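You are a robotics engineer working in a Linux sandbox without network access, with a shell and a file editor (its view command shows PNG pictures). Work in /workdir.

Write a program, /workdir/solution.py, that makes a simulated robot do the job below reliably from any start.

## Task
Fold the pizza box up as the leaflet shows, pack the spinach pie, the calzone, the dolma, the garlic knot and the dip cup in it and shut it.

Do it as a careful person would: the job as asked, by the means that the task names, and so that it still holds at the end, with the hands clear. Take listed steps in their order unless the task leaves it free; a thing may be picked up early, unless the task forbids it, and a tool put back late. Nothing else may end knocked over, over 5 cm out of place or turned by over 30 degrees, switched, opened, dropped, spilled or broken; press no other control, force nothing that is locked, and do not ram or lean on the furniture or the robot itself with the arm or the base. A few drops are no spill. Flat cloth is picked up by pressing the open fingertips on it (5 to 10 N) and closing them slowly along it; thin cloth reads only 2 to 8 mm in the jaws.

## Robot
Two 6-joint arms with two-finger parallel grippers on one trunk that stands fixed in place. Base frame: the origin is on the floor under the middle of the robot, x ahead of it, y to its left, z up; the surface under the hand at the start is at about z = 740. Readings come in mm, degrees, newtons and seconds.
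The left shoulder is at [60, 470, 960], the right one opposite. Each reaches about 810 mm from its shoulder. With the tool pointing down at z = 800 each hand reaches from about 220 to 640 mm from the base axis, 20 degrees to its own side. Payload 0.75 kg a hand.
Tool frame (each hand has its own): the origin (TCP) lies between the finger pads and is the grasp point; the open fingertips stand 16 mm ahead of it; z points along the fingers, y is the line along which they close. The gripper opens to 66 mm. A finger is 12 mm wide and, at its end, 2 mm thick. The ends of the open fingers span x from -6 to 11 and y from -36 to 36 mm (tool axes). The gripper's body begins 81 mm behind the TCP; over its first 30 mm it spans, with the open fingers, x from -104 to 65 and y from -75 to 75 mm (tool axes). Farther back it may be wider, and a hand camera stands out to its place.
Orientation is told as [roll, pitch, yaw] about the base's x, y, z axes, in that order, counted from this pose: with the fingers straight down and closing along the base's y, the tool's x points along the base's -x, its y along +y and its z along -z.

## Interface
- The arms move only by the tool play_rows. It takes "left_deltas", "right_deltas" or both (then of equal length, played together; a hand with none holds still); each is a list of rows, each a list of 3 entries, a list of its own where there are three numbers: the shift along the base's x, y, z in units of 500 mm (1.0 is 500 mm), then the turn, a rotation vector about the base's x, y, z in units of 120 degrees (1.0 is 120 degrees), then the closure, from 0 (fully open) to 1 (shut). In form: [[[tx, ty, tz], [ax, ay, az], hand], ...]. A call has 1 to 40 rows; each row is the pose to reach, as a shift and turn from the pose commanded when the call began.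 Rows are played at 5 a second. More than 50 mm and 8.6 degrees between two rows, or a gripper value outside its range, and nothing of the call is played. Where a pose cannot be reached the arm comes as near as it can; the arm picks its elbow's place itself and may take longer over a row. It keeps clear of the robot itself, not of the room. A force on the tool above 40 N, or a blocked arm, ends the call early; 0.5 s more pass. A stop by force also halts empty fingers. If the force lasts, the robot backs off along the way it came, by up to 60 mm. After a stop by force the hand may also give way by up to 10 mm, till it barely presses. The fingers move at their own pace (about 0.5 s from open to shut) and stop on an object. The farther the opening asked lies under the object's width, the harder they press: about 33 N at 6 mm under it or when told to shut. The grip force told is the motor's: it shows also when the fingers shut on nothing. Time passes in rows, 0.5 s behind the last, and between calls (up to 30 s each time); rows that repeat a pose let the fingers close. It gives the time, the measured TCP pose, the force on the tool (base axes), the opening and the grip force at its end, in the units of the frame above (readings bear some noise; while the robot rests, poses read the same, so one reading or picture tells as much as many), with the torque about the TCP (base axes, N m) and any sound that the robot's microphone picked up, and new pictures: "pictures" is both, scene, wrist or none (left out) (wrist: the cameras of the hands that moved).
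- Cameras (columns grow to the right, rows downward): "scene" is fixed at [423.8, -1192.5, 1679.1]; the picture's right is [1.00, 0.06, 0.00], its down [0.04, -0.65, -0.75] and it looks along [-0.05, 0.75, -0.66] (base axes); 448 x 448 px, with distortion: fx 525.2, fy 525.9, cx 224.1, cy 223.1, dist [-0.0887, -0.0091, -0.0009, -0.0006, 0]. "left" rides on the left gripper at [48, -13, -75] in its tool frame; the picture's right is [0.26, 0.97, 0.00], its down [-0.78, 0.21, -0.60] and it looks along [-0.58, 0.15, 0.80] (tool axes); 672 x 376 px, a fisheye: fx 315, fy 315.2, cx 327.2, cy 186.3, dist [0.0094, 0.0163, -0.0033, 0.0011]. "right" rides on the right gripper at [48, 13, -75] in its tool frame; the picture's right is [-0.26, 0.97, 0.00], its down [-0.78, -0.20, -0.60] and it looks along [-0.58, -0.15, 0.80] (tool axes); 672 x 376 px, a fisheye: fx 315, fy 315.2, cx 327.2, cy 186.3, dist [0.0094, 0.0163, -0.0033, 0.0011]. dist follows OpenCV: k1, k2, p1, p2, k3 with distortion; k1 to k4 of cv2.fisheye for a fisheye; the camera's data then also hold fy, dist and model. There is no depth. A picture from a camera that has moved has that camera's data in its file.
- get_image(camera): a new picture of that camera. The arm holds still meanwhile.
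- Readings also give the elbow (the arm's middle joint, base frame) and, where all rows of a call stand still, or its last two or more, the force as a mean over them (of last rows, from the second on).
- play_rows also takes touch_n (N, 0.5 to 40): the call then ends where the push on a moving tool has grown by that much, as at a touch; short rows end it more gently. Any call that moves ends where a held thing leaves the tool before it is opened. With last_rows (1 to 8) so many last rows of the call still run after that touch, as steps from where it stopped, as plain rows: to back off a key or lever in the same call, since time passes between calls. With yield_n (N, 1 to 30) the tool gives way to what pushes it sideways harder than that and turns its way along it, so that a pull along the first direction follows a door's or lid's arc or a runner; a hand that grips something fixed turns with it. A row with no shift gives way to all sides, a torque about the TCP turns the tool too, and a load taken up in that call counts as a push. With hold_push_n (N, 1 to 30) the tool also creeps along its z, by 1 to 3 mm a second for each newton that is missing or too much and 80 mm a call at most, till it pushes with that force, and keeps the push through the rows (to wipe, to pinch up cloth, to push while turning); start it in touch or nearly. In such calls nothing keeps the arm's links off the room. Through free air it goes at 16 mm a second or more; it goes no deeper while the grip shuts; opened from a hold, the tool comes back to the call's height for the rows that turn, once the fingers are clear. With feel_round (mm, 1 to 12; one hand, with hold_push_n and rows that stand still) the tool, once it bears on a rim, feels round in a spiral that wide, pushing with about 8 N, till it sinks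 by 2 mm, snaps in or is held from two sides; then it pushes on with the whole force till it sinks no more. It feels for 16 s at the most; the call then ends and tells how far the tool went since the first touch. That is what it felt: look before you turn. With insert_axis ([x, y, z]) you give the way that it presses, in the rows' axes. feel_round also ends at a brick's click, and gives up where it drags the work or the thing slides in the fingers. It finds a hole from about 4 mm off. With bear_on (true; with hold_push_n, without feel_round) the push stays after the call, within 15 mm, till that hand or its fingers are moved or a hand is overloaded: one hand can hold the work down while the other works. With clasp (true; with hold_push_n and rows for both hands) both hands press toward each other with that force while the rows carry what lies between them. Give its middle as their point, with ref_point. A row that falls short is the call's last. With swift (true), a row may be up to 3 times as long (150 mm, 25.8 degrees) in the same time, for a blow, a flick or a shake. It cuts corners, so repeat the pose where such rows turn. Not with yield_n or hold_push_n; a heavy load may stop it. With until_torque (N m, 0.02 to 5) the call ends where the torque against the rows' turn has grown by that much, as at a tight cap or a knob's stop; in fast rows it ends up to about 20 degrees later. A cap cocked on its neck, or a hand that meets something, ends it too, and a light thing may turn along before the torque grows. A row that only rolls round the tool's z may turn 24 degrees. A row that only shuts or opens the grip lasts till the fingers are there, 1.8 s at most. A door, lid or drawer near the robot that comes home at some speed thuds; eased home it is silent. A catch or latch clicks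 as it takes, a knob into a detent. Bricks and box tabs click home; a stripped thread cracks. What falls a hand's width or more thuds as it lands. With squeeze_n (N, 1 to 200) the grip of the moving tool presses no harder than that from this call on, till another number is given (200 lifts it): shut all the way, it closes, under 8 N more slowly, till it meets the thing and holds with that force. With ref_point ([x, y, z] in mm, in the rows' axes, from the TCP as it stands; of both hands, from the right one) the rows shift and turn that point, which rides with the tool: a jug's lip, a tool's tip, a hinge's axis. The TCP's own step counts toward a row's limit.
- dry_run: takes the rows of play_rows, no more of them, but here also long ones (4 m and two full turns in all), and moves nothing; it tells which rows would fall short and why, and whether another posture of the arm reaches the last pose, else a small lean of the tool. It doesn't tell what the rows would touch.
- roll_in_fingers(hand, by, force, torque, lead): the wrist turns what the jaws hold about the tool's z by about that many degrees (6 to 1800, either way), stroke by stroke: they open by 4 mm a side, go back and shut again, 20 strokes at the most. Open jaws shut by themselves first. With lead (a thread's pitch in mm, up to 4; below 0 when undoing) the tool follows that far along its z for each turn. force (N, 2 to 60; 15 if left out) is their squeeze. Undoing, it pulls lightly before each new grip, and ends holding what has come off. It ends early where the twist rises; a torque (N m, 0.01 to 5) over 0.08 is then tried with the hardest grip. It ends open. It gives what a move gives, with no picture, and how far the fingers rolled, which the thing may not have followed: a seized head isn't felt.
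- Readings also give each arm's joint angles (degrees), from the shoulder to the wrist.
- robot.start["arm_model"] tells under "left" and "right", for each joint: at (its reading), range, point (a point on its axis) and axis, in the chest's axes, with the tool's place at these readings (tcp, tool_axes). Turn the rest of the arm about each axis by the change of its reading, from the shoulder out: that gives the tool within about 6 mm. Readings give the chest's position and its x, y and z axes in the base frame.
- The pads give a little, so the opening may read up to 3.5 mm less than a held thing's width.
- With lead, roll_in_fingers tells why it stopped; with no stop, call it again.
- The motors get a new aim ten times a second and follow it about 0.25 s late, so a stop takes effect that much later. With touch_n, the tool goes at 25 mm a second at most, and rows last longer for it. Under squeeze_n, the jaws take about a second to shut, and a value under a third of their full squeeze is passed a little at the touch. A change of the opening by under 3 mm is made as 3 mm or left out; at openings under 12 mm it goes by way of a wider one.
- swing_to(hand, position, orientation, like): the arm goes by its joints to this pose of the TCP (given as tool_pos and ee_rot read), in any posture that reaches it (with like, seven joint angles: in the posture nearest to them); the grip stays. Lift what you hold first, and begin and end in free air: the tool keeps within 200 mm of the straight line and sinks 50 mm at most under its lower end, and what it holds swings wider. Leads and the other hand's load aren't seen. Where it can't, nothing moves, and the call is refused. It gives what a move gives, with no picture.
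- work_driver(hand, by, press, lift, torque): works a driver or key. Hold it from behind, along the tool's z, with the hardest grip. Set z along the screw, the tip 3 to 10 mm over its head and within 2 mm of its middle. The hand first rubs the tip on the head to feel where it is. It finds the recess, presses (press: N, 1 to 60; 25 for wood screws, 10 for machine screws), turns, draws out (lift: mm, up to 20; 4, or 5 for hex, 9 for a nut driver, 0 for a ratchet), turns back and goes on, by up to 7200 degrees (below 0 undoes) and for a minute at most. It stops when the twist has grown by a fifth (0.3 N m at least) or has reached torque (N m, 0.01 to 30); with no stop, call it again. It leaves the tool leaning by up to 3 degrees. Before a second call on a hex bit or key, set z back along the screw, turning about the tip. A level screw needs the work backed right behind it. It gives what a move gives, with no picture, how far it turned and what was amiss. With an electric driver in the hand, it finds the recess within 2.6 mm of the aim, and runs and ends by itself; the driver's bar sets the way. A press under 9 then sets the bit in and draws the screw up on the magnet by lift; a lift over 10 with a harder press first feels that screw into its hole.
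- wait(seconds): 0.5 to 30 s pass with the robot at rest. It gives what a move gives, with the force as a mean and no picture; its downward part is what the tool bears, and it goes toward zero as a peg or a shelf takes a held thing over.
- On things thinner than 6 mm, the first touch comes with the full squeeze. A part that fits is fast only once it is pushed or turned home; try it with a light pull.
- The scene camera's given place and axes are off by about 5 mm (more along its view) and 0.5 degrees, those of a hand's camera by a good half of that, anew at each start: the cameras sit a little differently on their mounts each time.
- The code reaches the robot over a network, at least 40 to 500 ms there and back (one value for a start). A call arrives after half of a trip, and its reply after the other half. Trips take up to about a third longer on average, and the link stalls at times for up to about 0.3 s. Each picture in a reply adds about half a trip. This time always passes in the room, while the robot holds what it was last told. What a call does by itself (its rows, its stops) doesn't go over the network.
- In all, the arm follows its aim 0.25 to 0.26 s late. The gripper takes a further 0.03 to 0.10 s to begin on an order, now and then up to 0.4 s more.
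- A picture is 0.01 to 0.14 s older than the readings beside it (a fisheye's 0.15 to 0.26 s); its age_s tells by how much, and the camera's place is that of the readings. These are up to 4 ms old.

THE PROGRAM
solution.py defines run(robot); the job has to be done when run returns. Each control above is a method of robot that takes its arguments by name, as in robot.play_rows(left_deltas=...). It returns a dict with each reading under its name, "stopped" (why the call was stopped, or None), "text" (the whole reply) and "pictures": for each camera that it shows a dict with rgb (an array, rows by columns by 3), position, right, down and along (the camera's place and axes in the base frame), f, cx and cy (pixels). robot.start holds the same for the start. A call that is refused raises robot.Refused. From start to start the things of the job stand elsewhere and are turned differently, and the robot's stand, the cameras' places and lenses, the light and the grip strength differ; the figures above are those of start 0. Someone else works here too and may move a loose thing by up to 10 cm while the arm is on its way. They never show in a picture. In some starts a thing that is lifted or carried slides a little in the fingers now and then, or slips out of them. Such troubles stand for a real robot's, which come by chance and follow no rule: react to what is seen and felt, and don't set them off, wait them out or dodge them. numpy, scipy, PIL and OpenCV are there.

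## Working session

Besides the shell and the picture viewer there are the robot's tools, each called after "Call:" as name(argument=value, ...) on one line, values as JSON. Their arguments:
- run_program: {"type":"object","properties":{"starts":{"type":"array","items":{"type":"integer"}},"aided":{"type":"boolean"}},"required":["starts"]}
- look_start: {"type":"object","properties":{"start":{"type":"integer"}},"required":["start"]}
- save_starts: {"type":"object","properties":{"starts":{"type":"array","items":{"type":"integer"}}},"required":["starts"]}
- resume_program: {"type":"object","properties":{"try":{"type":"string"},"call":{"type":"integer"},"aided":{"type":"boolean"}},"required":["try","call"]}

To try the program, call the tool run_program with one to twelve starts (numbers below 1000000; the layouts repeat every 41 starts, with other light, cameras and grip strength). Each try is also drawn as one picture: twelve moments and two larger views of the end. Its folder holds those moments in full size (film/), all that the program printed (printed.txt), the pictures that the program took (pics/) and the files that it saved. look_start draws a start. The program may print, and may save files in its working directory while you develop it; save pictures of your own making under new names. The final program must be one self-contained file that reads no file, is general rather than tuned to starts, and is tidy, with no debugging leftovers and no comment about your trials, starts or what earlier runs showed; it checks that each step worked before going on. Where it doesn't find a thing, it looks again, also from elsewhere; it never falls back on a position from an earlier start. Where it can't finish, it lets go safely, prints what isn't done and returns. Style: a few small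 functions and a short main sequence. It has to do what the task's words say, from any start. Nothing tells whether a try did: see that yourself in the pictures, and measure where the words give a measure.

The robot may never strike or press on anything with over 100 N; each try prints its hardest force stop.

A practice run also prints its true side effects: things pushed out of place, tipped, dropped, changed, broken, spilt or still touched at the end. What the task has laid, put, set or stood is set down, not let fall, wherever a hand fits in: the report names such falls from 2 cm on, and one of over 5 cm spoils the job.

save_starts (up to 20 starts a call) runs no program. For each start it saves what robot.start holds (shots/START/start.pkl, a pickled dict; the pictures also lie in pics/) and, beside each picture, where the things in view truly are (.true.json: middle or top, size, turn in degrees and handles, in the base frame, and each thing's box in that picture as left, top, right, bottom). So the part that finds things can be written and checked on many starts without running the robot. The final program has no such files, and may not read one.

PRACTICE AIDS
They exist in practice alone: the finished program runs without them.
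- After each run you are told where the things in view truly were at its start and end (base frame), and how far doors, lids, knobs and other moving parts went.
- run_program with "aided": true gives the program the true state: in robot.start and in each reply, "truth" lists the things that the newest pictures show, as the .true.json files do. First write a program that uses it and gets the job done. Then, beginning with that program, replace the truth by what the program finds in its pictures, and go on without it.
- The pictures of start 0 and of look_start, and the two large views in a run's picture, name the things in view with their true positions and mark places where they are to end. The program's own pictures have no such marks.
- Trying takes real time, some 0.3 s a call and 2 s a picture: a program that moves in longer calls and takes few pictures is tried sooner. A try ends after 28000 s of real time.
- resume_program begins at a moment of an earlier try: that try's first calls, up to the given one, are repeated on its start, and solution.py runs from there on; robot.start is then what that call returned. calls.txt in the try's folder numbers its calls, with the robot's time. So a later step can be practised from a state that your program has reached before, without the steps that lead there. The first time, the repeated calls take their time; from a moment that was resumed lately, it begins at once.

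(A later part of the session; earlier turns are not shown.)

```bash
    spots = [*(slot + grid(range(-6, 7, 3), range(-6, 7, 3)).reshape(-1, 3)), *grid(range(-64, 65, 8), range(-64, 65, 8)).reshape(-1, 3)]
    targets = [Target(np.linalg.norm(spot - slot) + 20 * (twist % 180 > 0), np.r_[(origin + axes @ spot)[:2], job.box.pose[2] + yaw + twist], 4)
               for spot in spots for twist in (0, 90, 180, 270)]
    return [target for target in targets if in_box(job, name, target.pose)]


def table_targets(job, name, busy):
    """Places on the table outside the busy area, the nearer to the food and to easy reach the better."""
    spare = cv2.distanceTransform(np.uint8(job.ground & ~busy), cv2.DIST_L2, 5) * MAP_STEP
    size = np.linalg.norm(footprint(name, NONE), axis=1).max()
    spots = MAP[::4, ::4][(spare > size + 12)[::4, ::4]]
    return [Target(np.linalg.norm(spot[:2] - job.foods[name][:2]) / 20 + abs(spot[0] - 400) / 12 + abs(spot[1]) / 20,
                   np.r_[spot[:2], yaw], 1) for spot in spots if 260 < spot[0] < 600 for yaw in (0, 90, 180, 270)]


def plan_transfer(job, name, targets, margin):
    """The best arm, grip and target for a food: upright, within reach, and with `margin` mm round food and fingers."""
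    kind, pose, room = KINDS[name], job.foods[name], Room(job, name)
    floor, best = 3 * in_box(job, name, pose, 20), Transfer(np.inf, *[None] * 4)
    outline = np.vstack([np.linspace(a, b, 6) for a, b in zip(footprint(name, NONE), np.roll(footprint(name, NONE), 1, 0))] + [NONE])

    def tight(points, wanted):
        clear = room.around(points)
        return np.inf if clear < 1 else 3 * max(wanted - clear, 0)

    def grip(place, z, R, gap):
        return Way(np.array([*place[:2], z + kind.level]) + kind.depth * R[:, 2], R, min(kind.width + gap, OPEN))

    def reaches(arm, way):
        return all(arm.solve(way.tip + rise * Z, way.R)[1] > 2 for rise in (0, CARRY + 4))

    targets = [t._replace(cost=t.cost + tight(outline @ turn(t.pose[2] * Z).T + [*t.pose[:2], 10], margin)) for t in targets]
    targets = sorted((t for t in targets if t.cost < np.inf), key=lambda t: t.cost)
    round_food = len(kind.turns) == 1
    twists = range(0, 360, 30) if round_food else (0, 180)
    leans = sorted(product((0, 10, -10, 20, -20, 30, -30), (0, 6, -6, 12, -12)), key=lambda l: abs(l[0]) + 4 * abs(l[1]))
    for (lean, tilt), twist, arm in product(leans, twists, job.arms):
        cost, R = abs(lean) / 2 + 2 * abs(tilt), hand(0, lean, tilt)
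        pick = grip(pose, floor, turn((pose[2] + twist) * Z) @ R, 18)
        if not targets or cost + targets[0].cost >= best.cost or not reaches(arm, pick):
            continue
        if room.around(hand_points(pick)) < 3:
            pick = pick._replace(opening=kind.width + 9)
            cost += 10
        cost += tight(hand_points(pick), 8) + abs(arm.solve(*pick[:2])[0][5]) / 100
        for target in targets[:400]:
            if cost + target.cost >= best.cost:
                break
            put = grip(target.pose, target.z, turn((target.pose[2] + twist * (not round_food)) * Z) @ R, 8)
            total = cost + target.cost + tight(hand_points(put), margin)
            if total < best.cost and reaches(arm, put):
                best = Transfer(total, arm, pick, put, target)
    return best if best.arm else None


def look_closely(job, name, arm, way):
    """Look at a food from just above a grip; tells how far it is from where it was thought to be."""
    above = Way(way.tip - 75 * way.R[:, 2], way.R, OPEN)
    above = above._replace(R=job.table.leaned(arm, above.tip, above.R))
    view = View(job.table.travel(arm, above, hold=2, pictures='wrist')['pictures'][arm.name], arm)
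    before = job.foods[name]
    pose, score = examine(name, [view], job.box, before, 20)
    job.seen = pose, score, view
    if score < LIKE:
        job.seek_foods([name])
        return np.inf
    job.foods[name] = pose
    return np.linalg.norm(pose[:2] - before[:2])


def carry(job, name, plan):
    """Take a food, set it down at its target and let go; tells whether it stayed in the fingers all the way."""
    hands, arm, pick, put = job.table, plan.arm, plan.pick, plan.put

    def holding():
        return abs(arm.width - KINDS[name].width) < 10

    def let_go(way):
        hands.move(arm, way._replace(opening=max(way.opening, arm.width + 8)), hold=3, squeeze_n=200)
        hands.move(arm, Way(way.tip + CARRY * Z, way.R), step=15)

    hands.move(arm, pick._replace(tip=pick.tip + 40 * Z), hold=1)
    hands.move(arm, pick, step=8, hold=2)
    hands.move(arm, pick._replace(opening=0), hold=8, squeeze_n=SQUEEZE)
    if not holding():
        let_go(pick)
        return False
    try:
        hands.move(arm, Way(pick.tip + 10 * Z, pick.R), Way(pick.tip + CARRY * Z, pick.R), step=10, carrying=True)
        hands.travel(arm, Way(put.tip + CARRY * Z, put.R), height=CARRY, hold=1, carrying=True)
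        if holding():
            hands.move(arm, Way(put.tip + 25 * Z, put.R), step=10, hold=1, carrying=True)
            hands.move(arm, put._replace(opening=0), step=5, hold=2, carrying=True)
    except Trouble:
        if holding():
            hands.travel(arm, pick._replace(opening=0), height=CARRY + 10)
            let_go(pick)
        return False
    if not holding():
        return False
    let_go(put)
    job.foods[name] = plan.target.pose
    return True


def move_food(job, name, targets, margin):
    """Bring a food to the best of the targets, and see where it has ended up. False if none can be reached."""
    for _ in range(4):
        plan = plan_transfer(job, name, targets, margin)
        if plan is None:
            return False
        job.stand(job.table, next(arm for arm in job.arms if arm is not plan.arm), ASIDE)
        if look_closely(job, name, plan.arm, plan.pick) < 12:
            break
    arm, plan = plan.arm, plan_transfer(job, name, targets, margin)
    if plan and plan.arm is arm:
        job.table.travel(arm, plan.pick._replace(tip=plan.pick.tip + CARRY * Z), height=CARRY + 10)
        if carry(job, name, plan):
            look_closely(job, name, arm, plan.put)
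        else:
            job.seek_foods([name])
    return True


def pack(job, name):
    if not move_food(job, name, box_targets(job, name), 5):
        move_food(job, name, table_targets(job, name, busy_area(job)), 20)


def busy_area(job):
    """The part of the table that the box crosses on its way to the work places, and that the hands need there."""
    busy, box = np.zeros(MAP.shape[:2], np.uint8), deepcopy(job.box)
    areas = [np.array([(170, -325, 0), (560, -325, 0), (560, 390, 0), (170, 390, 0)])]
    for box.pose in np.linspace(job.box.pose, [*OUTER, 0], 12):
        areas += box.faces()
    for area in areas:
        cv2.fillPoly(busy, [np.int32((area - MAP[0, 0])[:, 1::-1] / MAP_STEP + .5)], 1)
    return cv2.dilate(busy, np.ones((5, 5))) > 0


def in_the_way(job):
    busy = busy_area(job)
    return [name for name, pose in job.foods.items() if not packed(job, name)
            and sample(busy, (footprint(name, pose) - MAP[0, 0])[:, 1::-1] / MAP_STEP).any()]


def clear_table(job):
    """Set the foods that lie in the way aside."""
    for _ in range(10):
        names = sorted(in_the_way(job), key=lambda name: -abs(job.foods[name][1]))
        if not any(move_food(job, name, table_targets(job, name, busy_area(job)), 20) for name in names):
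            return


EOF
cat > j_fold.py <<'EOF'
# ---------------------------------------------------------------- sliding the box

# Where the box's floor is brought to, so that the arms reach the work.
OUTER, INNER, CENTRAL = (396, 135), (355, 135), (392, 30)


def drag(job, place):
    """Slide the box to a place and square it, with one hand on its floor and one on its lid."""
    hands, room, plans = job.table, Room(job), {}
    poses = np.linspace(job.box.pose, [*place, 0], 9)
    for arm, ys in ((job.front, (50, 20, 75)), (job.rear, (-230, -270, -300))):
        R, options = hand(-90 * arm.side, 0, 10 * arm.side), []
        for x, y in product((0, 35, -35, 70, -70), ys):
            tips = [np.array([*pose[:2], 4]) + turn(pose[2] * Z) @ [x, y, 0] for pose in poses]
            ways = [Way(tip, hands.leaned(arm, tip, R), 0) for tip in tips]
            lean = max(np.linalg.norm(rotvec(way.R @ R.T)) for way in ways)
            options.append((lean + abs(x) / 10 + abs(y - ys[0]) / 10 + 3 * max(20 - room.around(hand_points(ways[0])), 0), ways))
        ways = min(options, key=lambda option: option[0])[1]
        hands.press(arm, *ways[0].tip[:2], ways[0].R, 8)
        plans[arm] = [b._replace(force=2.8 * unit(b.tip - a.tip) - 8 * Z) for a, b in zip(ways, ways[1:])]
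    job.box.pose = poses[-1]
    hands.move_both(plans, step=12, hold=2)
    hands.move_both({arm: [ways[-1]._replace(force=-2 * Z), Way(ways[-1].tip + 25 * Z, ways[-1].R)] for arm, ways in plans.items()})


def bring(job, place):
    """Have the box lie square at a place, with nothing in the way."""
    for _ in range(5):
        clear_table(job)
        if (abs(job.box.pose - [*place, 0]) < [6, 14, 2]).all():
            return
        drag(job, place)
        job.locate()


# ---------------------------------------------------------------- folding

# worker: 1 for the front arm; spot: where along the crease it works; length: of the panel; moment (N mm) that
# bends the crease; push against the edge that lets the finger lift it; bend: how far it is bent over so as to
# spring back to `rest`; least: the angle that will do; hold: where the other hand bears down (x, y, yaw, lean, opening).
Fold = namedtuple('Fold', 'place worker spot length moment push bend rest least hold')
FOLDS = {
    'near side': Fold(OUTER, 1, 5, 49.2, 250, 14, 151, 90, 86, (25, -30, 90, -33, OPEN)),
    'far side': Fold(INNER, 1, 5, 49.2, 250, 14, 151, 90, 86, (-45, -30, 90, -33, OPEN)),
    'far wing': Fold(INNER, -1, -255, 39.5, 230, 16, 156, 95, 90, (-35, -230, -90, 33, 56)),
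    'flap': Fold(INNER, -1, 0, 40, 220, 16, 98, 62, 48, (0, -190, -90, 28, 56)),
    'near wing': Fold(OUTER, -1, -255, 39.5, 230, 16, 156, 95, 90, (27, -230, -90, 35, 50))}
SPRING_BACK = .65    # the share of a further bend that stays


class Crease:
    """Folds one panel up from the table with one fingertip, while the other hand holds the box down."""

    def __init__(self, job, name):
        self.fold, self.hands, self.out = FOLDS[name], job.hands, PANELS[name].out
        self.worker, self.holder = job.arms[::self.fold.worker]
        self.sideways = abs(self.out[0]) * self.fold.worker * Y    # along the crease, away from the other hand
        self.root = self.out * (self.out @ PANELS[name].hinge) + self.fold.spot * abs(np.cross(Z, self.out))
        self.length, self.lift = self.fold.length, self.fold.moment / self.fold.length

    def axes(self, outward, sideways=0):
        return hand(-90 * abs(self.out[0]), *(outward * self.out + sideways * self.sideways)[:2])

    def way(self, r, z, R, opening, force=NONE):
        return by_finger(self.root + r * self.out + z * Z, R, self.out, opening, force)

    def force(self, angle, inward, onward):
        c, s = cos_sin(angle)
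        return onward * (c * Z - s * self.out) - inward * (c * self.out + s * Z)

    def on_face(self, angle, opening, r, share=1):
        """The fingertip on the panel's outer face, bending it further."""
        c, s = cos_sin(angle)
        onward = self.lift * (.9 + angle / 300) + np.clip((angle - 130) / 2, 0, 8 * (self.length > 45))
        return self.way(r * c + 1.5 * s, r * s + 1.5 - 1.5 * c, self.axes(11, 12), opening, share * self.force(angle, 0, onward))

    def move(self, *ways, **options):
        self.hands.move_against(self.worker, self.holder, *ways, **options)

    def hold_down(self):
        x, y, yaw, lean, opening = self.fold.hold
        self.hands.press(self.holder, x, y, self.hands.leaned(self.holder, np.array([x, y, 4]), hand(yaw, 0, lean)), 22, opening)

    def seat(self, R, opening, r):
        """Set the finger on the table, push it against the panel's edge, and take that as the true place."""
        self.hands.travel(self.worker, self.way(self.length + 6, 20, R, opening), height=max(20, self.hands.goal(self.worker).tip[2].clip(0, 85)))
        self.move(self.way(self.length + 6, 8, R, opening), step=8)
        self.move(self.way(self.length + 6, 0, R, opening, -4 * Z), step=3, hold=1)
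        self.move(self.way(r, 0, R, opening, -self.fold.push * self.out - 2 * Z), hold=2)
        self.root = self.root + np.clip(self.hands.miss(self.worker) * abs(self.out + Z), -5, 5)

    def raise_edge(self):
        """Lift the edge by friction, far enough for a fingertip to get under it afterward."""
        R, L = self.axes(8), self.length
        self.seat(R, 58, L)
        self.move(*[self.way(*(L * np.array(cos_sin(a))), R, 58, self.force(a, self.fold.push, min(a / 16, 1) * self.lift))
                    for a in (0, 0, 6, 14, 23, 32, 38)], step=12, hold=1)
        self.move(self.way(L + 8, L / 2, R, 58), step=8)

    def sweep(self, bend):
        """Get under the raised edge and carry the panel over."""
        R, L, ways = self.axes(11, 12), self.length, []
        self.root = self.root + self.sideways * (30 if L > 45 else 10)
        self.seat(R, 60, L - 1)
        for a in (10, 15, *range(20, 90, 10)):
            c, s = cos_sin(a)
            force = self.force(a, self.fold.push * np.clip((75 - a) / 50, 0, 1), self.lift * (.9 + a / 300))
            ways.append(self.way(L * c + 1.5 * s - 1, np.clip(L * s - 7 - a / 15, 0, L - 16), R, 60, force))
        self.bend_over(ways + [self.on_face(a, 20 if a > 90 else 40, L - 16) for a in (*np.arange(90, bend, 10), bend)], bend)

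    def press_over(self, angle, bend):
        """Bend a panel that already stands, with shut fingers."""
        r = self.length - 14
        self.root = self.root + self.sideways * (30 if self.length > 45 else 0)
        self.hands.travel(self.worker, self.way(r * cos_sin(angle)[0] + 18, r * cos_sin(angle)[1] - 3, self.axes(11, 12), 0))
        self.bend_over([self.on_face(a, 0, r, np.clip((a - angle + 10) / 40, 0, 1))
                        for a in (*np.arange(angle, bend, 10), bend)], bend)

    def bend_over(self, ways, bend):
        """Bend, give the crease time to set, and let it come back gently."""
        self.move(*ways, step=6, hold=1)
        self.hands.wait(15)
        back = [way._replace(force=.3 * way.force) for way in ways[::-1][:max(1, int(bend - 95) // 10)]]
        self.move(*back, self.way(0, self.length + 25, ways[-1].R, ways[-1].opening), step=8)


def fold_up(job, name):
    """Fold a side, a wing or the flap up, by the strokes that its present angle calls for."""
    fold = FOLDS[name]
    bring(job, fold.place)
    crease, angle = Crease(job, name), job.box.angle[name]
    short = fold.rest - angle
    bend = min(job.bent[name] + short / SPRING_BACK, 166) if name in job.bent and short < 15 else job.bent.get(name, fold.bend)
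    crease.hold_down()
    if angle < 8:
        crease.raise_edge()
    if angle < 45:
        crease.sweep(bend)
    else:
        crease.press_over(angle, bend)
    job.bent[name], job.box.angle[name] = bend, fold.rest


def fold_ear(job, name):
    """Pinch an ear of a standing side and swing it into the box."""
    bring(job, INNER)
    hands, arm = job.hands, job.front
    sx, sy = np.sign(PANELS[name].hinge[:2])
    height, start, bend, rest = 35, job.box.angle[name], (148 if sy > 0 else 158), (88 if sy > 0 else 94)
    root = np.array([sx * (92 + height * cos_sin(job.box.angle[PANELS[name].parent])[0]), sy * 93.3, height])

    def way(angle, opening, rise=0):
        tip = root + turn(sx * sy * angle * Z) @ [0, sy * 39, rise]
        return Way(tip, hands.leaned(arm, tip, hand(sx * sy * (angle - 90))), opening)

    if not job.rear.force.any():
        x, y = (0, -40) if sy > 0 else (0, -235)
        hands.press(job.rear, x, y, hands.leaned(job.rear, np.array([x, y, 4]), hand(-90, 0, -30)), 15)
    hands.travel(arm, way(start - 18, 53, 35))
    hands.move(arm, way(start - 18, 53), way(start - 15, 33), way(start - 10, 16), step=10, hold=1)
    hands.move(arm, way(start - 5, 0), hold=4, squeeze_n=15)
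    if arm.width > 1:
        hands.move(arm, *[way(a, 0) for a in (*np.arange(start + 10, bend, 15), bend)], hold=2)
        hands.wait(12)
        if arm.width > 1:
            job.felt.add(name)
        hands.move(arm, way(120, 0), way(100, 0), way(rest, 0))
        job.box.angle[name] = rest
    here = hands.goal(arm)
    hands.move(arm, *[Way(here.tip, here.R, 16)] * 3, Way(here.tip + 45 * Z, hands.leaned(arm, here.tip + 45 * Z, here.R)), squeeze_n=200)


def on_inner_wall(wall, top, inner, r):
    """A point on the inner wall's outer face at these crease angles, the wall's direction and its normal."""
    def heading(angle):
        return np.array([0, *cos_sin(angle)])

    total = wall + top + inner
    point = np.array([0, 96.6, 1.5]) + 48.9 * heading(wall) + 6.8 * heading(wall + top) + r * heading(total)
    return point + 1.5 * heading(total - 90), heading(total), heading(total + 90)


def raise_front_edge(hands, arm):
    """Lift the inner wall's edge by friction."""
    R, ways = hand(0, 0, 8), []
    hands.travel(arm, by_finger([0, 203, 20], R, Y, 58))
    hands.move(arm, by_finger([0, 203, 8], R, Y, 58), step=6, hold=1)
    hands.move(arm, by_finger([0, 203, -1.5], R, Y, 58), step=3, hold=2)
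    hands.move(arm, by_finger([0, 197.5, -1.5], R, Y, 58, -14 * Y), hold=3)
    for total in (4, 9, 16, 24, 32, 40, 48, 56):
        inner = min(.42 * total, 14)
        point, along, normal = on_inner_wall(.4 * inner, total - 1.4 * inner, inner, 45.7)
        ways.append(by_finger(point - Z, R, Y, 58, 5 * min(total / 32, 1) * normal - 14 * along))
    hands.move(arm, *ways, step=4, hold=1)
    hands.move(arm, by_finger([0, 208, 50], R, Y, 58), step=6)


def roll_front(hands, arm):
    """Get under the raised edge, stand the front wall up and roll the inner wall over the ears."""
    def push(wall, top, inner, r, lean, opening, force, drop=0):
        point, _, normal = on_inner_wall(wall, top, inner, r)
        point = point + [0, 2 * (wall + top + inner < 150), -drop]
        opening = (99 - point[1]) / cos_sin(lean)[0] if opening is None else opening    # the other finger backs the wall
        return by_finger(point, hand(0, 0, lean), -Y, min(opening, 64), force * normal)

    hands.move(arm, *[Way([0, y, z], hand(0, 0, 32), 0) for y, z in ((212, 25), (210, .5), (196, .5))], step=8)
    hands.move(arm, *[push(*angles, 46, 32, 0, 2.5, 12) for angles in ((2, 17, 3), (12, 24, 6), (25, 28, 10), (42, 30, 12))], step=6)
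    hands.move(arm, push(55, 32, 12, 34, 30, 20, 3), push(70, 36, 12, 34, 30, 40, 3), push(83, 42, 12, 34, 30, 60, 3), step=6, hold=1)
    hands.move(arm, push(87, 55, 13, 34, 28, 55, 3.5), push(87, 66, 14, 34, 26, None, 3.5), step=4, hold=1)
    hands.move(arm, *[push(88, *row, None, 4.5) for row in ((78, 14, 36, 24), (90, 16, 38, 20), (94, 30, 41, 12),
                                                             (94, 45, 42, 6), (95, 62, 43, 4))], step=4, hold=1)
    hands.move(arm, by_finger([0, 72, 4], hand(0, 0, 4), -Y, 27, -7 * Z), step=3, hold=2)


def lock_front(hands, arm):
    """Squeeze the double wall and rock it till its tabs click into the floor; tells whether they did."""
    R = hand(0, 0, -4)
    hands.move(arm, by_finger([0, 72, 4], R, -Y, 28), step=3, hold=1)
    heard = hands.move(arm, *[by_finger([0, y, 4], R, -Y, 101 - y, 2 * Y) for y in (78, 84)],
                       Way([0, 95, 4], R, 0, -4 * Z), step=2, hold=3)['heard']
    for lean in (-10, 8, -10, 8, -10):
        heard += hands.move(arm, Way([0, 94, 5], hand(0, 0, lean), 0, -10 * Z), twist=3, hold=2)['heard']
        if lean < 0 and 'click' in heard:
            break
    hands.move(arm, Way([0, 93.2, 10], hand(0), 26), Way([0, 93.2, 75], hand(0)))
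    hands.move(arm, Way([0, 91, 62], hand(60), 0), Way([0, 91, 53], hand(60)))
    heard += hands.move(arm, Way([0, 91, 52], hand(60), 0, -22 * Z), hold=3)['heard']
    hands.move(arm, Way([0, 92, 52], hand(60)), Way([0, 92, 80], hand(60)))
    return 'click' in heard


FRONT = ('front wall', 'wall top', 'inner wall')


def fold_front(job):
    bring(job, INNER)
    hands = job.hands
    hands.press(job.rear, 0, -45, hands.leaned(job.rear, np.array([0, -45, 4]), hand(-90, 0, -25)), 15)
    raise_front_edge(hands, job.front)
    roll_front(hands, job.front)
    job.box.angle.update(dict.fromkeys(FRONT, 90))
    if lock_front(hands, job.front):
        job.felt.update(FRONT)


EOF
cat > k_shut.py <<'EOF'
# ---------------------------------------------------------------- shutting

def toward_back(angle):
    return np.array([0, -cos_sin(angle)[0], cos_sin(angle)[1]])


def on_lid(wall, lid, r):
    """The point of the lid that is r from its crease, at these angles of back wall and lid."""
    return np.array([0, -96.7, 1.5]) + 49 * toward_back(wall) + r * toward_back(wall + lid)


def behind_lid(wall, lid, r, lean=-45, force=0):
    """Fingertips against the lid's outer face."""
    R, normal = hand(90, 0, lean), toward_back(wall + lid + 90)
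    tip = on_lid(wall, lid, 183) + (183 - r) * R[:, 2] if wall + lid < 45 else on_lid(wall, lid, r)
    return Way(tip - 1.5 * normal + 6 * R[:, 0] * np.clip((135 - wall - lid) / 30, -1, 1), R, 53, force * normal)


def raise_lid(hands, arm, flap):
    """Lift the lid by its flap till it stays up far enough for the fingers to get under it."""
    def pinch(total, opening):
        c, s = cos_sin(total)
        force = min(total / 14, 1) * (3 * np.array([0, c, -s]) + 1.6 * np.array([0, s, c]))
        return Way(on_lid(.4 * total, .6 * total, 183) + 10 * toward_back(total + flap), hand(0, 0, flap - 90 + total), opening, force)

    start, end = pinch(0, 36), pinch(15, 0)._replace(force=NONE)
    hands.travel(arm, start._replace(tip=start.tip - 45 * start.R[:, 2]))
    hands.move(arm, start, step=10)
    hands.move(arm, pinch(0, 0), hold=4, squeeze_n=15)
    hands.move(arm, *[pinch(total, 0) for total in (10, 20, 30, 40, 52)], hold=1)
    hands.wait(4)
    hands.move(arm, pinch(40, 0), pinch(28, 0), end, *[end._replace(opening=33)] * 3,
               Way(end.tip - 50 * end.R[:, 2], end.R), squeeze_n=200)


def swing_lid_over(hands, arm, holder):
    R = hand(90, 0, -45)
    hands.travel(arm, Way([0, -375, 60], R, 53), height=150)
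    hands.move(arm, Way([0, -365, 12], R), Way([0, -305, 10], R), behind_lid(3, 20, 150), step=12)
    grip = hands.goal(holder)._replace(force=-8 * Z - 2 * Y)
    ways = [behind_lid(*row) for row in ((10, 20, 145), (20, 20, 145), (30, 20, 145), (45, 20, 130, -55), (60, 20, 100, -68),
                                         (75, 25, 85, -70), (90, 30, 80, -70), (90, 45, 75, -55, 4), (90, 55, 65, -42, 5),
                                         (90, 64, 60, -35, 6))]
    hands.move_both({arm: ways, holder: [grip] * len(ways)}, step=12)


def tuck_flap(hands, arm, presser):
    """Push the flap's edge back over the front wall and let it slide down the fingers as the lid is pressed."""
    R = hand(0, 0, 38)

    def both(y, z, push, lid, press, **options):
        hands.move_both({arm: [Way([0, y, z], R, 0, -push * Y)], presser: [behind_lid(90, lid, 65, -35, press)]}, **options)

    both(125, 57, 0, 66, 4, step=8)
    both(95, 56, 1.5, 66, 4.75, step=4, hold=1)
    both(81, 56, 4, 66, 6, step=4, hold=1)
    for lid, press in ((74, 6), (80, 8), (84, 10)):
        both(81, 56, 4, lid, press, step=3, hold=1)
    both(92, 58, 0, 86, 12, step=4)
    both(110, 62, 0, 88, 12, step=4, hold=1)


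def press_lid(hands, arm, presser):
    R = hand(0, 0, 25)
    hands.move(arm, Way([0, 110, 90], R), Way([0, 70, 90], R))
    hands.move_both({arm: [Way([0, 72, 70], R, 0), Way([0, 74, 52], R, 0, -12 * Z)],
                     presser: [behind_lid(90, 90, 65, -35, 4)] * 2}, step=5, hold=2)
    tip, Q = hands.goal(presser)[:2]
    hands.move(presser, Way(tip, Q), Way(tip + 40 * Z, Q), Way(tip + [0, -150, 100], Q))
    hands.wait(15)
    hands.move(arm, Way([0, 74, 54], R), Way([0, 74, 70], R))


def shut(job):
    bring(job, CENTRAL)
    hands, front, rear = job.hands, job.front, job.rear
    grip = Way(np.array([-45, 93.2, 36]), hand(0, -50, 0))
    hands.travel(front, grip._replace(tip=grip.tip + 39 * Z, opening=30))
    hands.move(front, grip, step=10, hold=1)
    hands.move(front, grip._replace(opening=0), hold=4, squeeze_n=200)
    hands.move(front, grip._replace(force=-8 * Z), hold=1)
    raise_lid(hands, rear, min(job.box.angle['flap'], 63))
    job.box.angle.update({'back wall': 90, 'lid': 90, 'flap': 87})
    swing_lid_over(hands, rear, front)
    away = grip.tip - 40 * grip.R[:, 2]
    hands.move(front, grip, *[grip._replace(opening=20)] * 3, Way(away, grip.R), Way(away + 60 * Y, grip.R),
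               Way([-40, 220, 110], hand(0, -10, 0)), Way([0, 190, 110], hand(0, 10, 25)), Way([0, 150, 110], hand(0, 0, 45), 0))
    tuck_flap(hands, front, rear)
    press_lid(hands, front, rear)


EOF
cat > l_main.py <<'EOF'
# ---------------------------------------------------------------- the job

# what: for the report; act: does it; done: tells whether it is done; moves: the creases that it may change.
Step = namedtuple('Step', 'what act done moves')


def steps():
    def standing(name):
        return Step(f'fold the {name} up', lambda job: fold_up(job, name),
                    lambda job: job.box.angle[name] >= FOLDS[name].least, [name])

    def ear(name):
        return Step(f'fold the {name} in', lambda job: fold_ear(job, name),
                    lambda job: name in job.felt and job.box.angle[name] > 60, [name])

    def food(name):
        return Step(f'pack the {name}', lambda job: pack(job, name), lambda job: packed(job, name), [])

    return [Step('bring the blank within reach', measure_arms, lambda job: job.measured, []),
            standing('near side'), standing('far side'),
            *map(ear, ('near back ear', 'far back ear', 'near front ear', 'far front ear')),
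            Step('roll the front wall in', fold_front, lambda job: job.felt.issuperset(FRONT), FRONT),
            standing('far wing'), standing('flap'), standing('near wing'),
            Step('centre the box', lambda job: bring(job, CENTRAL), lambda job: job.box.pose[1] < CENTRAL[1] + 20, []),
            *map(food, SLOTS),
            Step('shut the lid', shut, lambda job: job.box.angle['back wall'] + job.box.angle['lid'] > 174, ['back wall', 'lid'])]


def measure_arms(job):
    """Lay the blank at the work place and look at it from the postures that the work needs."""
    bring(job, OUTER)
    job.locate(poses=CLOSE, learn=True)
    job.measured = True


def achieve(job, step, tries=4):
    """Do a step, look at the result, and do it again till it has worked."""
    for _ in range(tries):
        if step.done(job):
            return
        try:
            step.act(job)
        except Trouble as trouble:
            print(f'{step.what}: {trouble}')
            let_go(job)
        job.locate(step.moves)
    if not step.done(job):
        raise Trouble(f'{tries} tries did not do it')


def let_go(job):
    """Open the fingers a little and draw both hands back along themselves."""
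    for arm in job.arms:
        tip, R = arm.goal
        if tip[2] < 80:
            clear = tip - 45 * R[:, 2]
            job.table.move(arm, Way(tip, R, arm.width + 8), Way(tip, R), Way(clear, job.table.leaned(arm, clear, R)), step=8, squeeze_n=200)
EOF
sed -i 's/        self.felt = set()    # creases that the fingers know to be folded/&\n        self.measured = False/' g_job.py
cat > ../dev/m.py <<'EOF'
RESUME = None
def truthbox(T, m=1):
    A = []; B = []
    if 'pizza box' in T: A.append(0j); B.append(complex(*T['pizza box']['centre'][:2]))
    for k, v in {'front wall': 96.6j, 'back wall': -96.7j, 'left side': 91.5, 'right side': -91.5}.items():
        if 'pizza box ' + k in T: A.append(v); B.append(complex(*T['pizza box ' + k]['pivot'][:2]))
    if len(A) < 2: return None
    A = np.array(A); B = np.array(B); z = ((B - B.mean()) * np.conj(A - A.mean())).sum(); z /= abs(z); c = B.mean() - z * A.mean()
    yaw = np.degrees(np.angle(z)); b = Box(c.real, m * c.imag, yaw if m > 0 else (360 - yaw) % 360 - 180)
    for n in CREASES:
        k = n.replace('far', 'left' if m > 0 else 'right').replace('near', 'right' if m > 0 else 'left').replace('wing', 'lid wing').replace('flap', 'lid flap')
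        b.angle[n] = T.get('pizza box ' + k, {}).get('now', np.nan)
    return b
def abbr(n): return ''.join(w[0] for w in n.split()) if ' ' in n and n not in ('far wing', 'near wing') else {'far wing': 'Fwg', 'near wing': 'Nwg'}.get(n, n)
def spy(owner, name, after):
    f = getattr(owner, name) if owner else globals()[name]
    def g(*a, **k):
        r = f(*a, **k); after(r, *a, **k); return r
    setattr(owner, name, g) if owner else globals().__setitem__(name, g)
def _pics(job, *a, **k): job.robot.truth = {}; return _p(job, *a, **k)
_p = Job.pictures; Job.pictures = _pics
def _fit(job, views, changed=(), yaws=(), learn=False):
    t = job.robot; pickle.dump((job, views, changed, yaws, t.truth), open('fit%03d.pkl' % t.n, 'wb')) if not len(yaws) or not job.foods else 0
    r = _f(job, views, changed, yaws, learn); tb = truthbox(t.truth, job.mirror); b = job.box
    say(t.n, 'fit' if r else 'NOFIT', int(job.quality[0]), '%.3f' % job.quality[1], b.pose.round(), (b.pose - tb.pose).round(1) if tb else '',
        *['%s=%.0f/%.0f' % (abbr(n), a, tb.angle[n] if tb else np.nan) for n, a in b.angle.items() if n in changed or tb and abs(a - tb.angle[n]) > 4])
    return r
_f = Job.fit_box; Job.fit_box = _fit
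def _close(r, job, name, *a):
    t = job.robot; pose, score, view = job.seen; T = t.truth.get(name)
    pickle.dump((job, name, t.truth), open('food%03d.pkl' % t.n, 'wb'))
    say(t.n, 'see', name[:5], pose.round(), '%.2f' % score, 'd=%.0f' % r, T and (pose[:2] - np.array(T['centre'][:2]) * [1, job.mirror]).round(), T and (T['centre'][2] - 740, T['tilt']))
spy(None, 'look_closely', _close)
spy(None, 'carry', lambda r, job, name, plan: say(job.robot.n, 'carry' if r else 'CARRYFAIL', name[:5], plan.arm.name[0], 'cost %.0f' % plan.cost, plan.target.pose.round(), 'w', plan.arm.width))
spy(Job, 'seek_foods', lambda r, job, names, *a: say(job.robot.n, 'seek', *[(n[:4], *map(int, job.foods[n])) for n in names]))
def _mv(r, hands, plans, **k):
    t = hands.robot
    for a in plans: LOG.append('%d %s %s e%s F%s w%.1f %s' % (t.n, 'FK'[a.side < 0], hands.goal(a).tip.round(), hands.miss(a).round(1), hands.goal(a).force.round(), a.width, r['heard']))
    tb = t.fresh and [(abbr(n[10:]), round(x['now'])) for n, x in t.fresh.items() if abs(x.get('now', 0)) > 2]
    if tb: LOG.append('      ' + ' '.join('%s=%d' % x for x in sorted(tb)) + ' ' + str(t.fresh.get('pizza box', {}).get('centre', '')))
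LOG = []; spy(Hands, 'move_both', _mv)
def print(*a): say('PRINT', *a)
def run(robot):
    t = Tape(robot); first = 0; t0 = time.time()
    try:
        if RESUME:
            job, t.n, first = pickle.load(open('/workdir/runs/%s/stage%02d.pkl' % RESUME, 'rb')); job.robot = t
        else: job = survey(t, t.start)
        for i, step in list(enumerate(steps()))[first:globals().get('LAST')]:
            pickle.dump((job, t.n, i), open('stage%02d.pkl' % i, 'wb')); say(t.n, '==', i, step.what)
            achieve(job, step)
        for arm in job.arms: job.stand(job.table, arm, ASIDE)
        say('DONE')
    except Trouble as e: say('GAVE UP', e)
    except Exception: say(traceback.format_exc())
    finally:
        say(t.n, 'calls', round(time.time() - t0), 's real')
        open('out.txt', 'w').write('\n'.join(OUT) + '\n'); open('log.txt', 'w').write('\n'.join(LOG).replace('. ', ' ').replace('  ', ' ').replace('  ', ' ') + '\n'); pickle.dump(t.t, open('tape.pkl', 'wb'))
EOF
cd ../dev; cat > dry.py <<'EOF'
from mock2 import *
import mock2,os
from maps import truth
def dry(k,quiet=False):
    m=Mock(k,quiet);T=list(truth(k).values());mir=1 if abs(truthbox(T).pose[2])<90 else -1
    job=Job(m,m.start,mir);job.box=truthbox(T,mir);job.box.angle=dict.fromkeys(CREASES,0.);job.foods=truefoods(T,job.box,mir)
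    for n in('garlic knot','dip cup'):
        if n in job.foods: job.foods[n][2]=0
    if len(job.foods)<5: print(k,'only',list(job.foods));return
    job.ground=(MAP[...,0]>230)&(abs(MAP[...,1])<600)&~((MAP[...,0]>600)&(mir*MAP[...,1]<100)&(mir*MAP[...,1]>-330))&(MAP[...,0]<850)
    G=Job.fit_box.__globals__;G['View']=lambda *a:None;Job.fit_box=lambda *a,**k:True
    G['examine']=lambda name,v,b,spot,r:(spot,1)
    c0=G.setdefault('carry0',G['carry']);log=[]
    def carry(job,name,plan):
        m.w=KINDS[name].width;r=c0(job,name,plan);m.w=2.3;log.append(f"{name[:4]}:{'FK'[plan.arm.side<0]}{np.degrees(np.arccos(-plan.pick.R[2,2])):.0f}/{plan.cost:.0f}"+('' if r else '!'));return r
    G['carry']=carry;job.pictures(SURVEY);t=time.time()
    for i,s in enumerate(steps()):
        m.tag=f'{k} {s.what}'
        try: achieve(job,s,2)
        except Trouble as e: print(m.tag,'GAVE UP',e);break
    print(k,m.n,'calls',round(m.t),'s',round(time.time()-t),'cpu',*log)
if __name__=='__main__':
    for k in sys.argv[1:]: dry(int(k))
EOF
sed -i 's/if g<1 else 2.3/if g<1 else getattr(s,"w",2.3)/' mock2.py; sed -i 's/k=len(KINDS\[n\].turns)\*4/k=len(KINDS[n].turns)*5/; s/if k>4 else/if k>5 else/' core.py; python dry.py 0
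```

```text
0 bring the blank within reach call 41 {'leaflet left': -17}
0 bring the blank within reach call 42 {'leaflet left': -23}
0 bring the blank within reach call 43 {'leaflet left': -30}
0 bring the blank within reach call 44 {'leaflet left': -45}
0 bring the blank within reach call 45 {'leaflet left': -35}
0 bring the blank within reach call 46 {'leaflet left': -26}
0 bring the blank within reach call 47 {'leaflet left': -24}
0 fold the near side up call 86 {'low body right': 1}
0 fold the near side up call 88 {'low body right': 1}
0 fold the near side up call 89 {'low body right': 1}
0 fold the near side up call 90 {'low body right': -3, 'hands': 2}
0 fold the near side up call 91 {'hands': 1, 'low body right': -3}
0 fold the near side up call 92 {'hands': 3, 'low body right': -2}
0 fold the near side up call 94 {'low body right': 1}
0 fold the near side up call 95 {'low body right': 1}
0 fold the near side up call 96 {'low body right': -3}
0 fold the near side up call 97 {'hands': 5, 'low body right': -3}
0 fold the near side up call 99 {'hands': 7, 'low body right': -1}
0 fold the near side up call 101 {'low body right': 7}
0 fold the far side up call 113 {'low body right': 7}
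0 fold the far side up call 115 {'low body right': 7, 'leaflet left': 3}
0 fold the far side up call 116 {'leaflet left': 0, 'low body right': 7}
0 fold the far side up call 117 {'low body right': 7, 'hands': 8}
0 fold the far side up call 118 {'hands': 3, 'low body right': 10}
0 fold the far side up call 119 {'hands': 9, 'low body right': 7}
0 fold the far side up call 121 {'low body right': 7}
0 fold the far side up call 122 {'low body right': 7}
0 fold the far side up call 123 {'low body right': 7}
0 fold the far side up call 124 {'low body right': 8, 'hands': 16}
0 fold the far side up call 126 {'low body right': 7}
0 fold the far side up call 128 {'low body right': 11}
0 fold the near back ear in call 130 {'low body right': 52}
0 fold the near back ear in call 131 {'low body right': 26}
0 fold the near back ear in call 135 {'hands': 10}
0 fold the near back ear in call 140 {'low body right': 28}
0 fold the far back ear in call 143 {'low body right': 52}
0 fold the far back ear in call 144 {'low body right': 26}
0 fold the far back ear in call 153 {'low body right': 28}
0 fold the near front ear in call 156 {'low body right': 54}
0 fold the near front ear in call 157 {'low body right': 18}
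0 fold the near front ear in call 161 {'hands': 7}
0 fold the near front ear in call 163 {'hands': 13}
0 fold the near front ear in call 166 {'low body right': 23}
0 fold the far front ear in call 169 {'low body right': 54}
0 fold the far front ear in call 170 {'low body right': 18}
0 fold the far front ear in call 179 {'low body right': 23}
0 roll the front wall in call 183 {'low body right': 31}
0 roll the front wall in call 190 {'low body left': 44}
0 roll the front wall in call 191 {'low body left': 54}
0 roll the front wall in call 204 {'low body right': 36}
0 fold the far wing up call 207 {'hands': 4}
0 fold the far wing up call 208 {'low body left': 7}
0 fold the far wing up call 210 {'low body left': 7}
0 fold the far wing up call 211 {'low body left': 7}
0 fold the far wing up call 212 {'low body left': 8, 'hands': 2}
0 fold the far wing up call 213 {'hands': 1, 'low body left': 11}
0 fold the far wing up call 214 {'hands': 3, 'low body left': 7}
0 fold the far wing up call 216 {'low body left': 7}
0 fold the far wing up call 217 {'low body left': 7}
0 fold the far wing up call 218 {'low body left': 8, 'hands': 3}
0 fold the far wing up call 219 {'hands': 2, 'low body left': 8}
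0 fold the far wing up call 221 {'hands': 12, 'low body left': 7}
0 fold the far wing up call 223 {'low body left': 12, 'hands': 3}
0 fold the flap up call 225 {'hands': 5}
0 fold the flap up call 226 {'low body left': 18}
0 fold the flap up call 228 {'low body left': 18}
0 fold the flap up call 229 {'low body left': 18}
0 fold the flap up call 230 {'low body left': 19, 'hands': 8}
0 fold the flap up call 231 {'hands': 7, 'low body left': 24}
0 fold the flap up call 232 {'hands': 19, 'low body left': 18}
0 fold the flap up call 234 {'low body left': 18}
0 fold the flap up call 235 {'low body left': 18}
0 fold the flap up call 236 {'low body left': 19, 'hands': 11}
0 fold the flap up call 237 {'hands': 3, 'low body left': 20}
0 fold the flap up call 239 {'low body left': 18}
0 fold the flap up call 241 {'low body left': 22, 'hands': 3}
0 fold the near wing up call 252 {'hands': 2}
0 fold the near wing up call 253 {'low body left': -2}
0 fold the near wing up call 255 {'low body left': -2}
0 fold the near wing up call 256 {'low body left': -2}
0 fold the near wing up call 257 {'hands': 1, 'low body left': -7}
0 fold the near wing up call 258 {'hands': 1, 'low body left': -7}
0 fold the near wing up call 259 {'hands': 2, 'low body left': -6}
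0 fold the near wing up call 261 {'low body left': -2}
0 fold the near wing up call 262 {'low body left': -2}
0 fold the near wing up call 263 {'low body left': -7, 'hands': 2}
0 fold the near wing up call 264 {'hands': 1, 'low body left': -7}
0 fold the near wing up call 266 {'hands': 8, 'low body left': -2}
0 fold the near wing up call 267 {'hands': 7}
0 fold the near wing up call 268 {'low body left': 4, 'hands': 1}
0 pack the garlic knot call 321 {'leaflet right': -36}
0 shut the lid call 364 {'low body left': 39}
0 shut the lid call 365 {'low body left': 39}
0 shut the lid call 366 {'low body left': 33}
0 shut the lid call 374 {'low body right': 21}
0 shut the lid call 375 {'low body left': 33}
0 shut the lid call 376 {'low body left': 36, 'platform left': 5}
0 392 calls 1188 s 19 cpu calz:F0/28 spin:F0/40 dip :F0/48 dolm:K0/4 dip :F0/0 garl:K0/0 spin:F0/3 calz:F0/3
```

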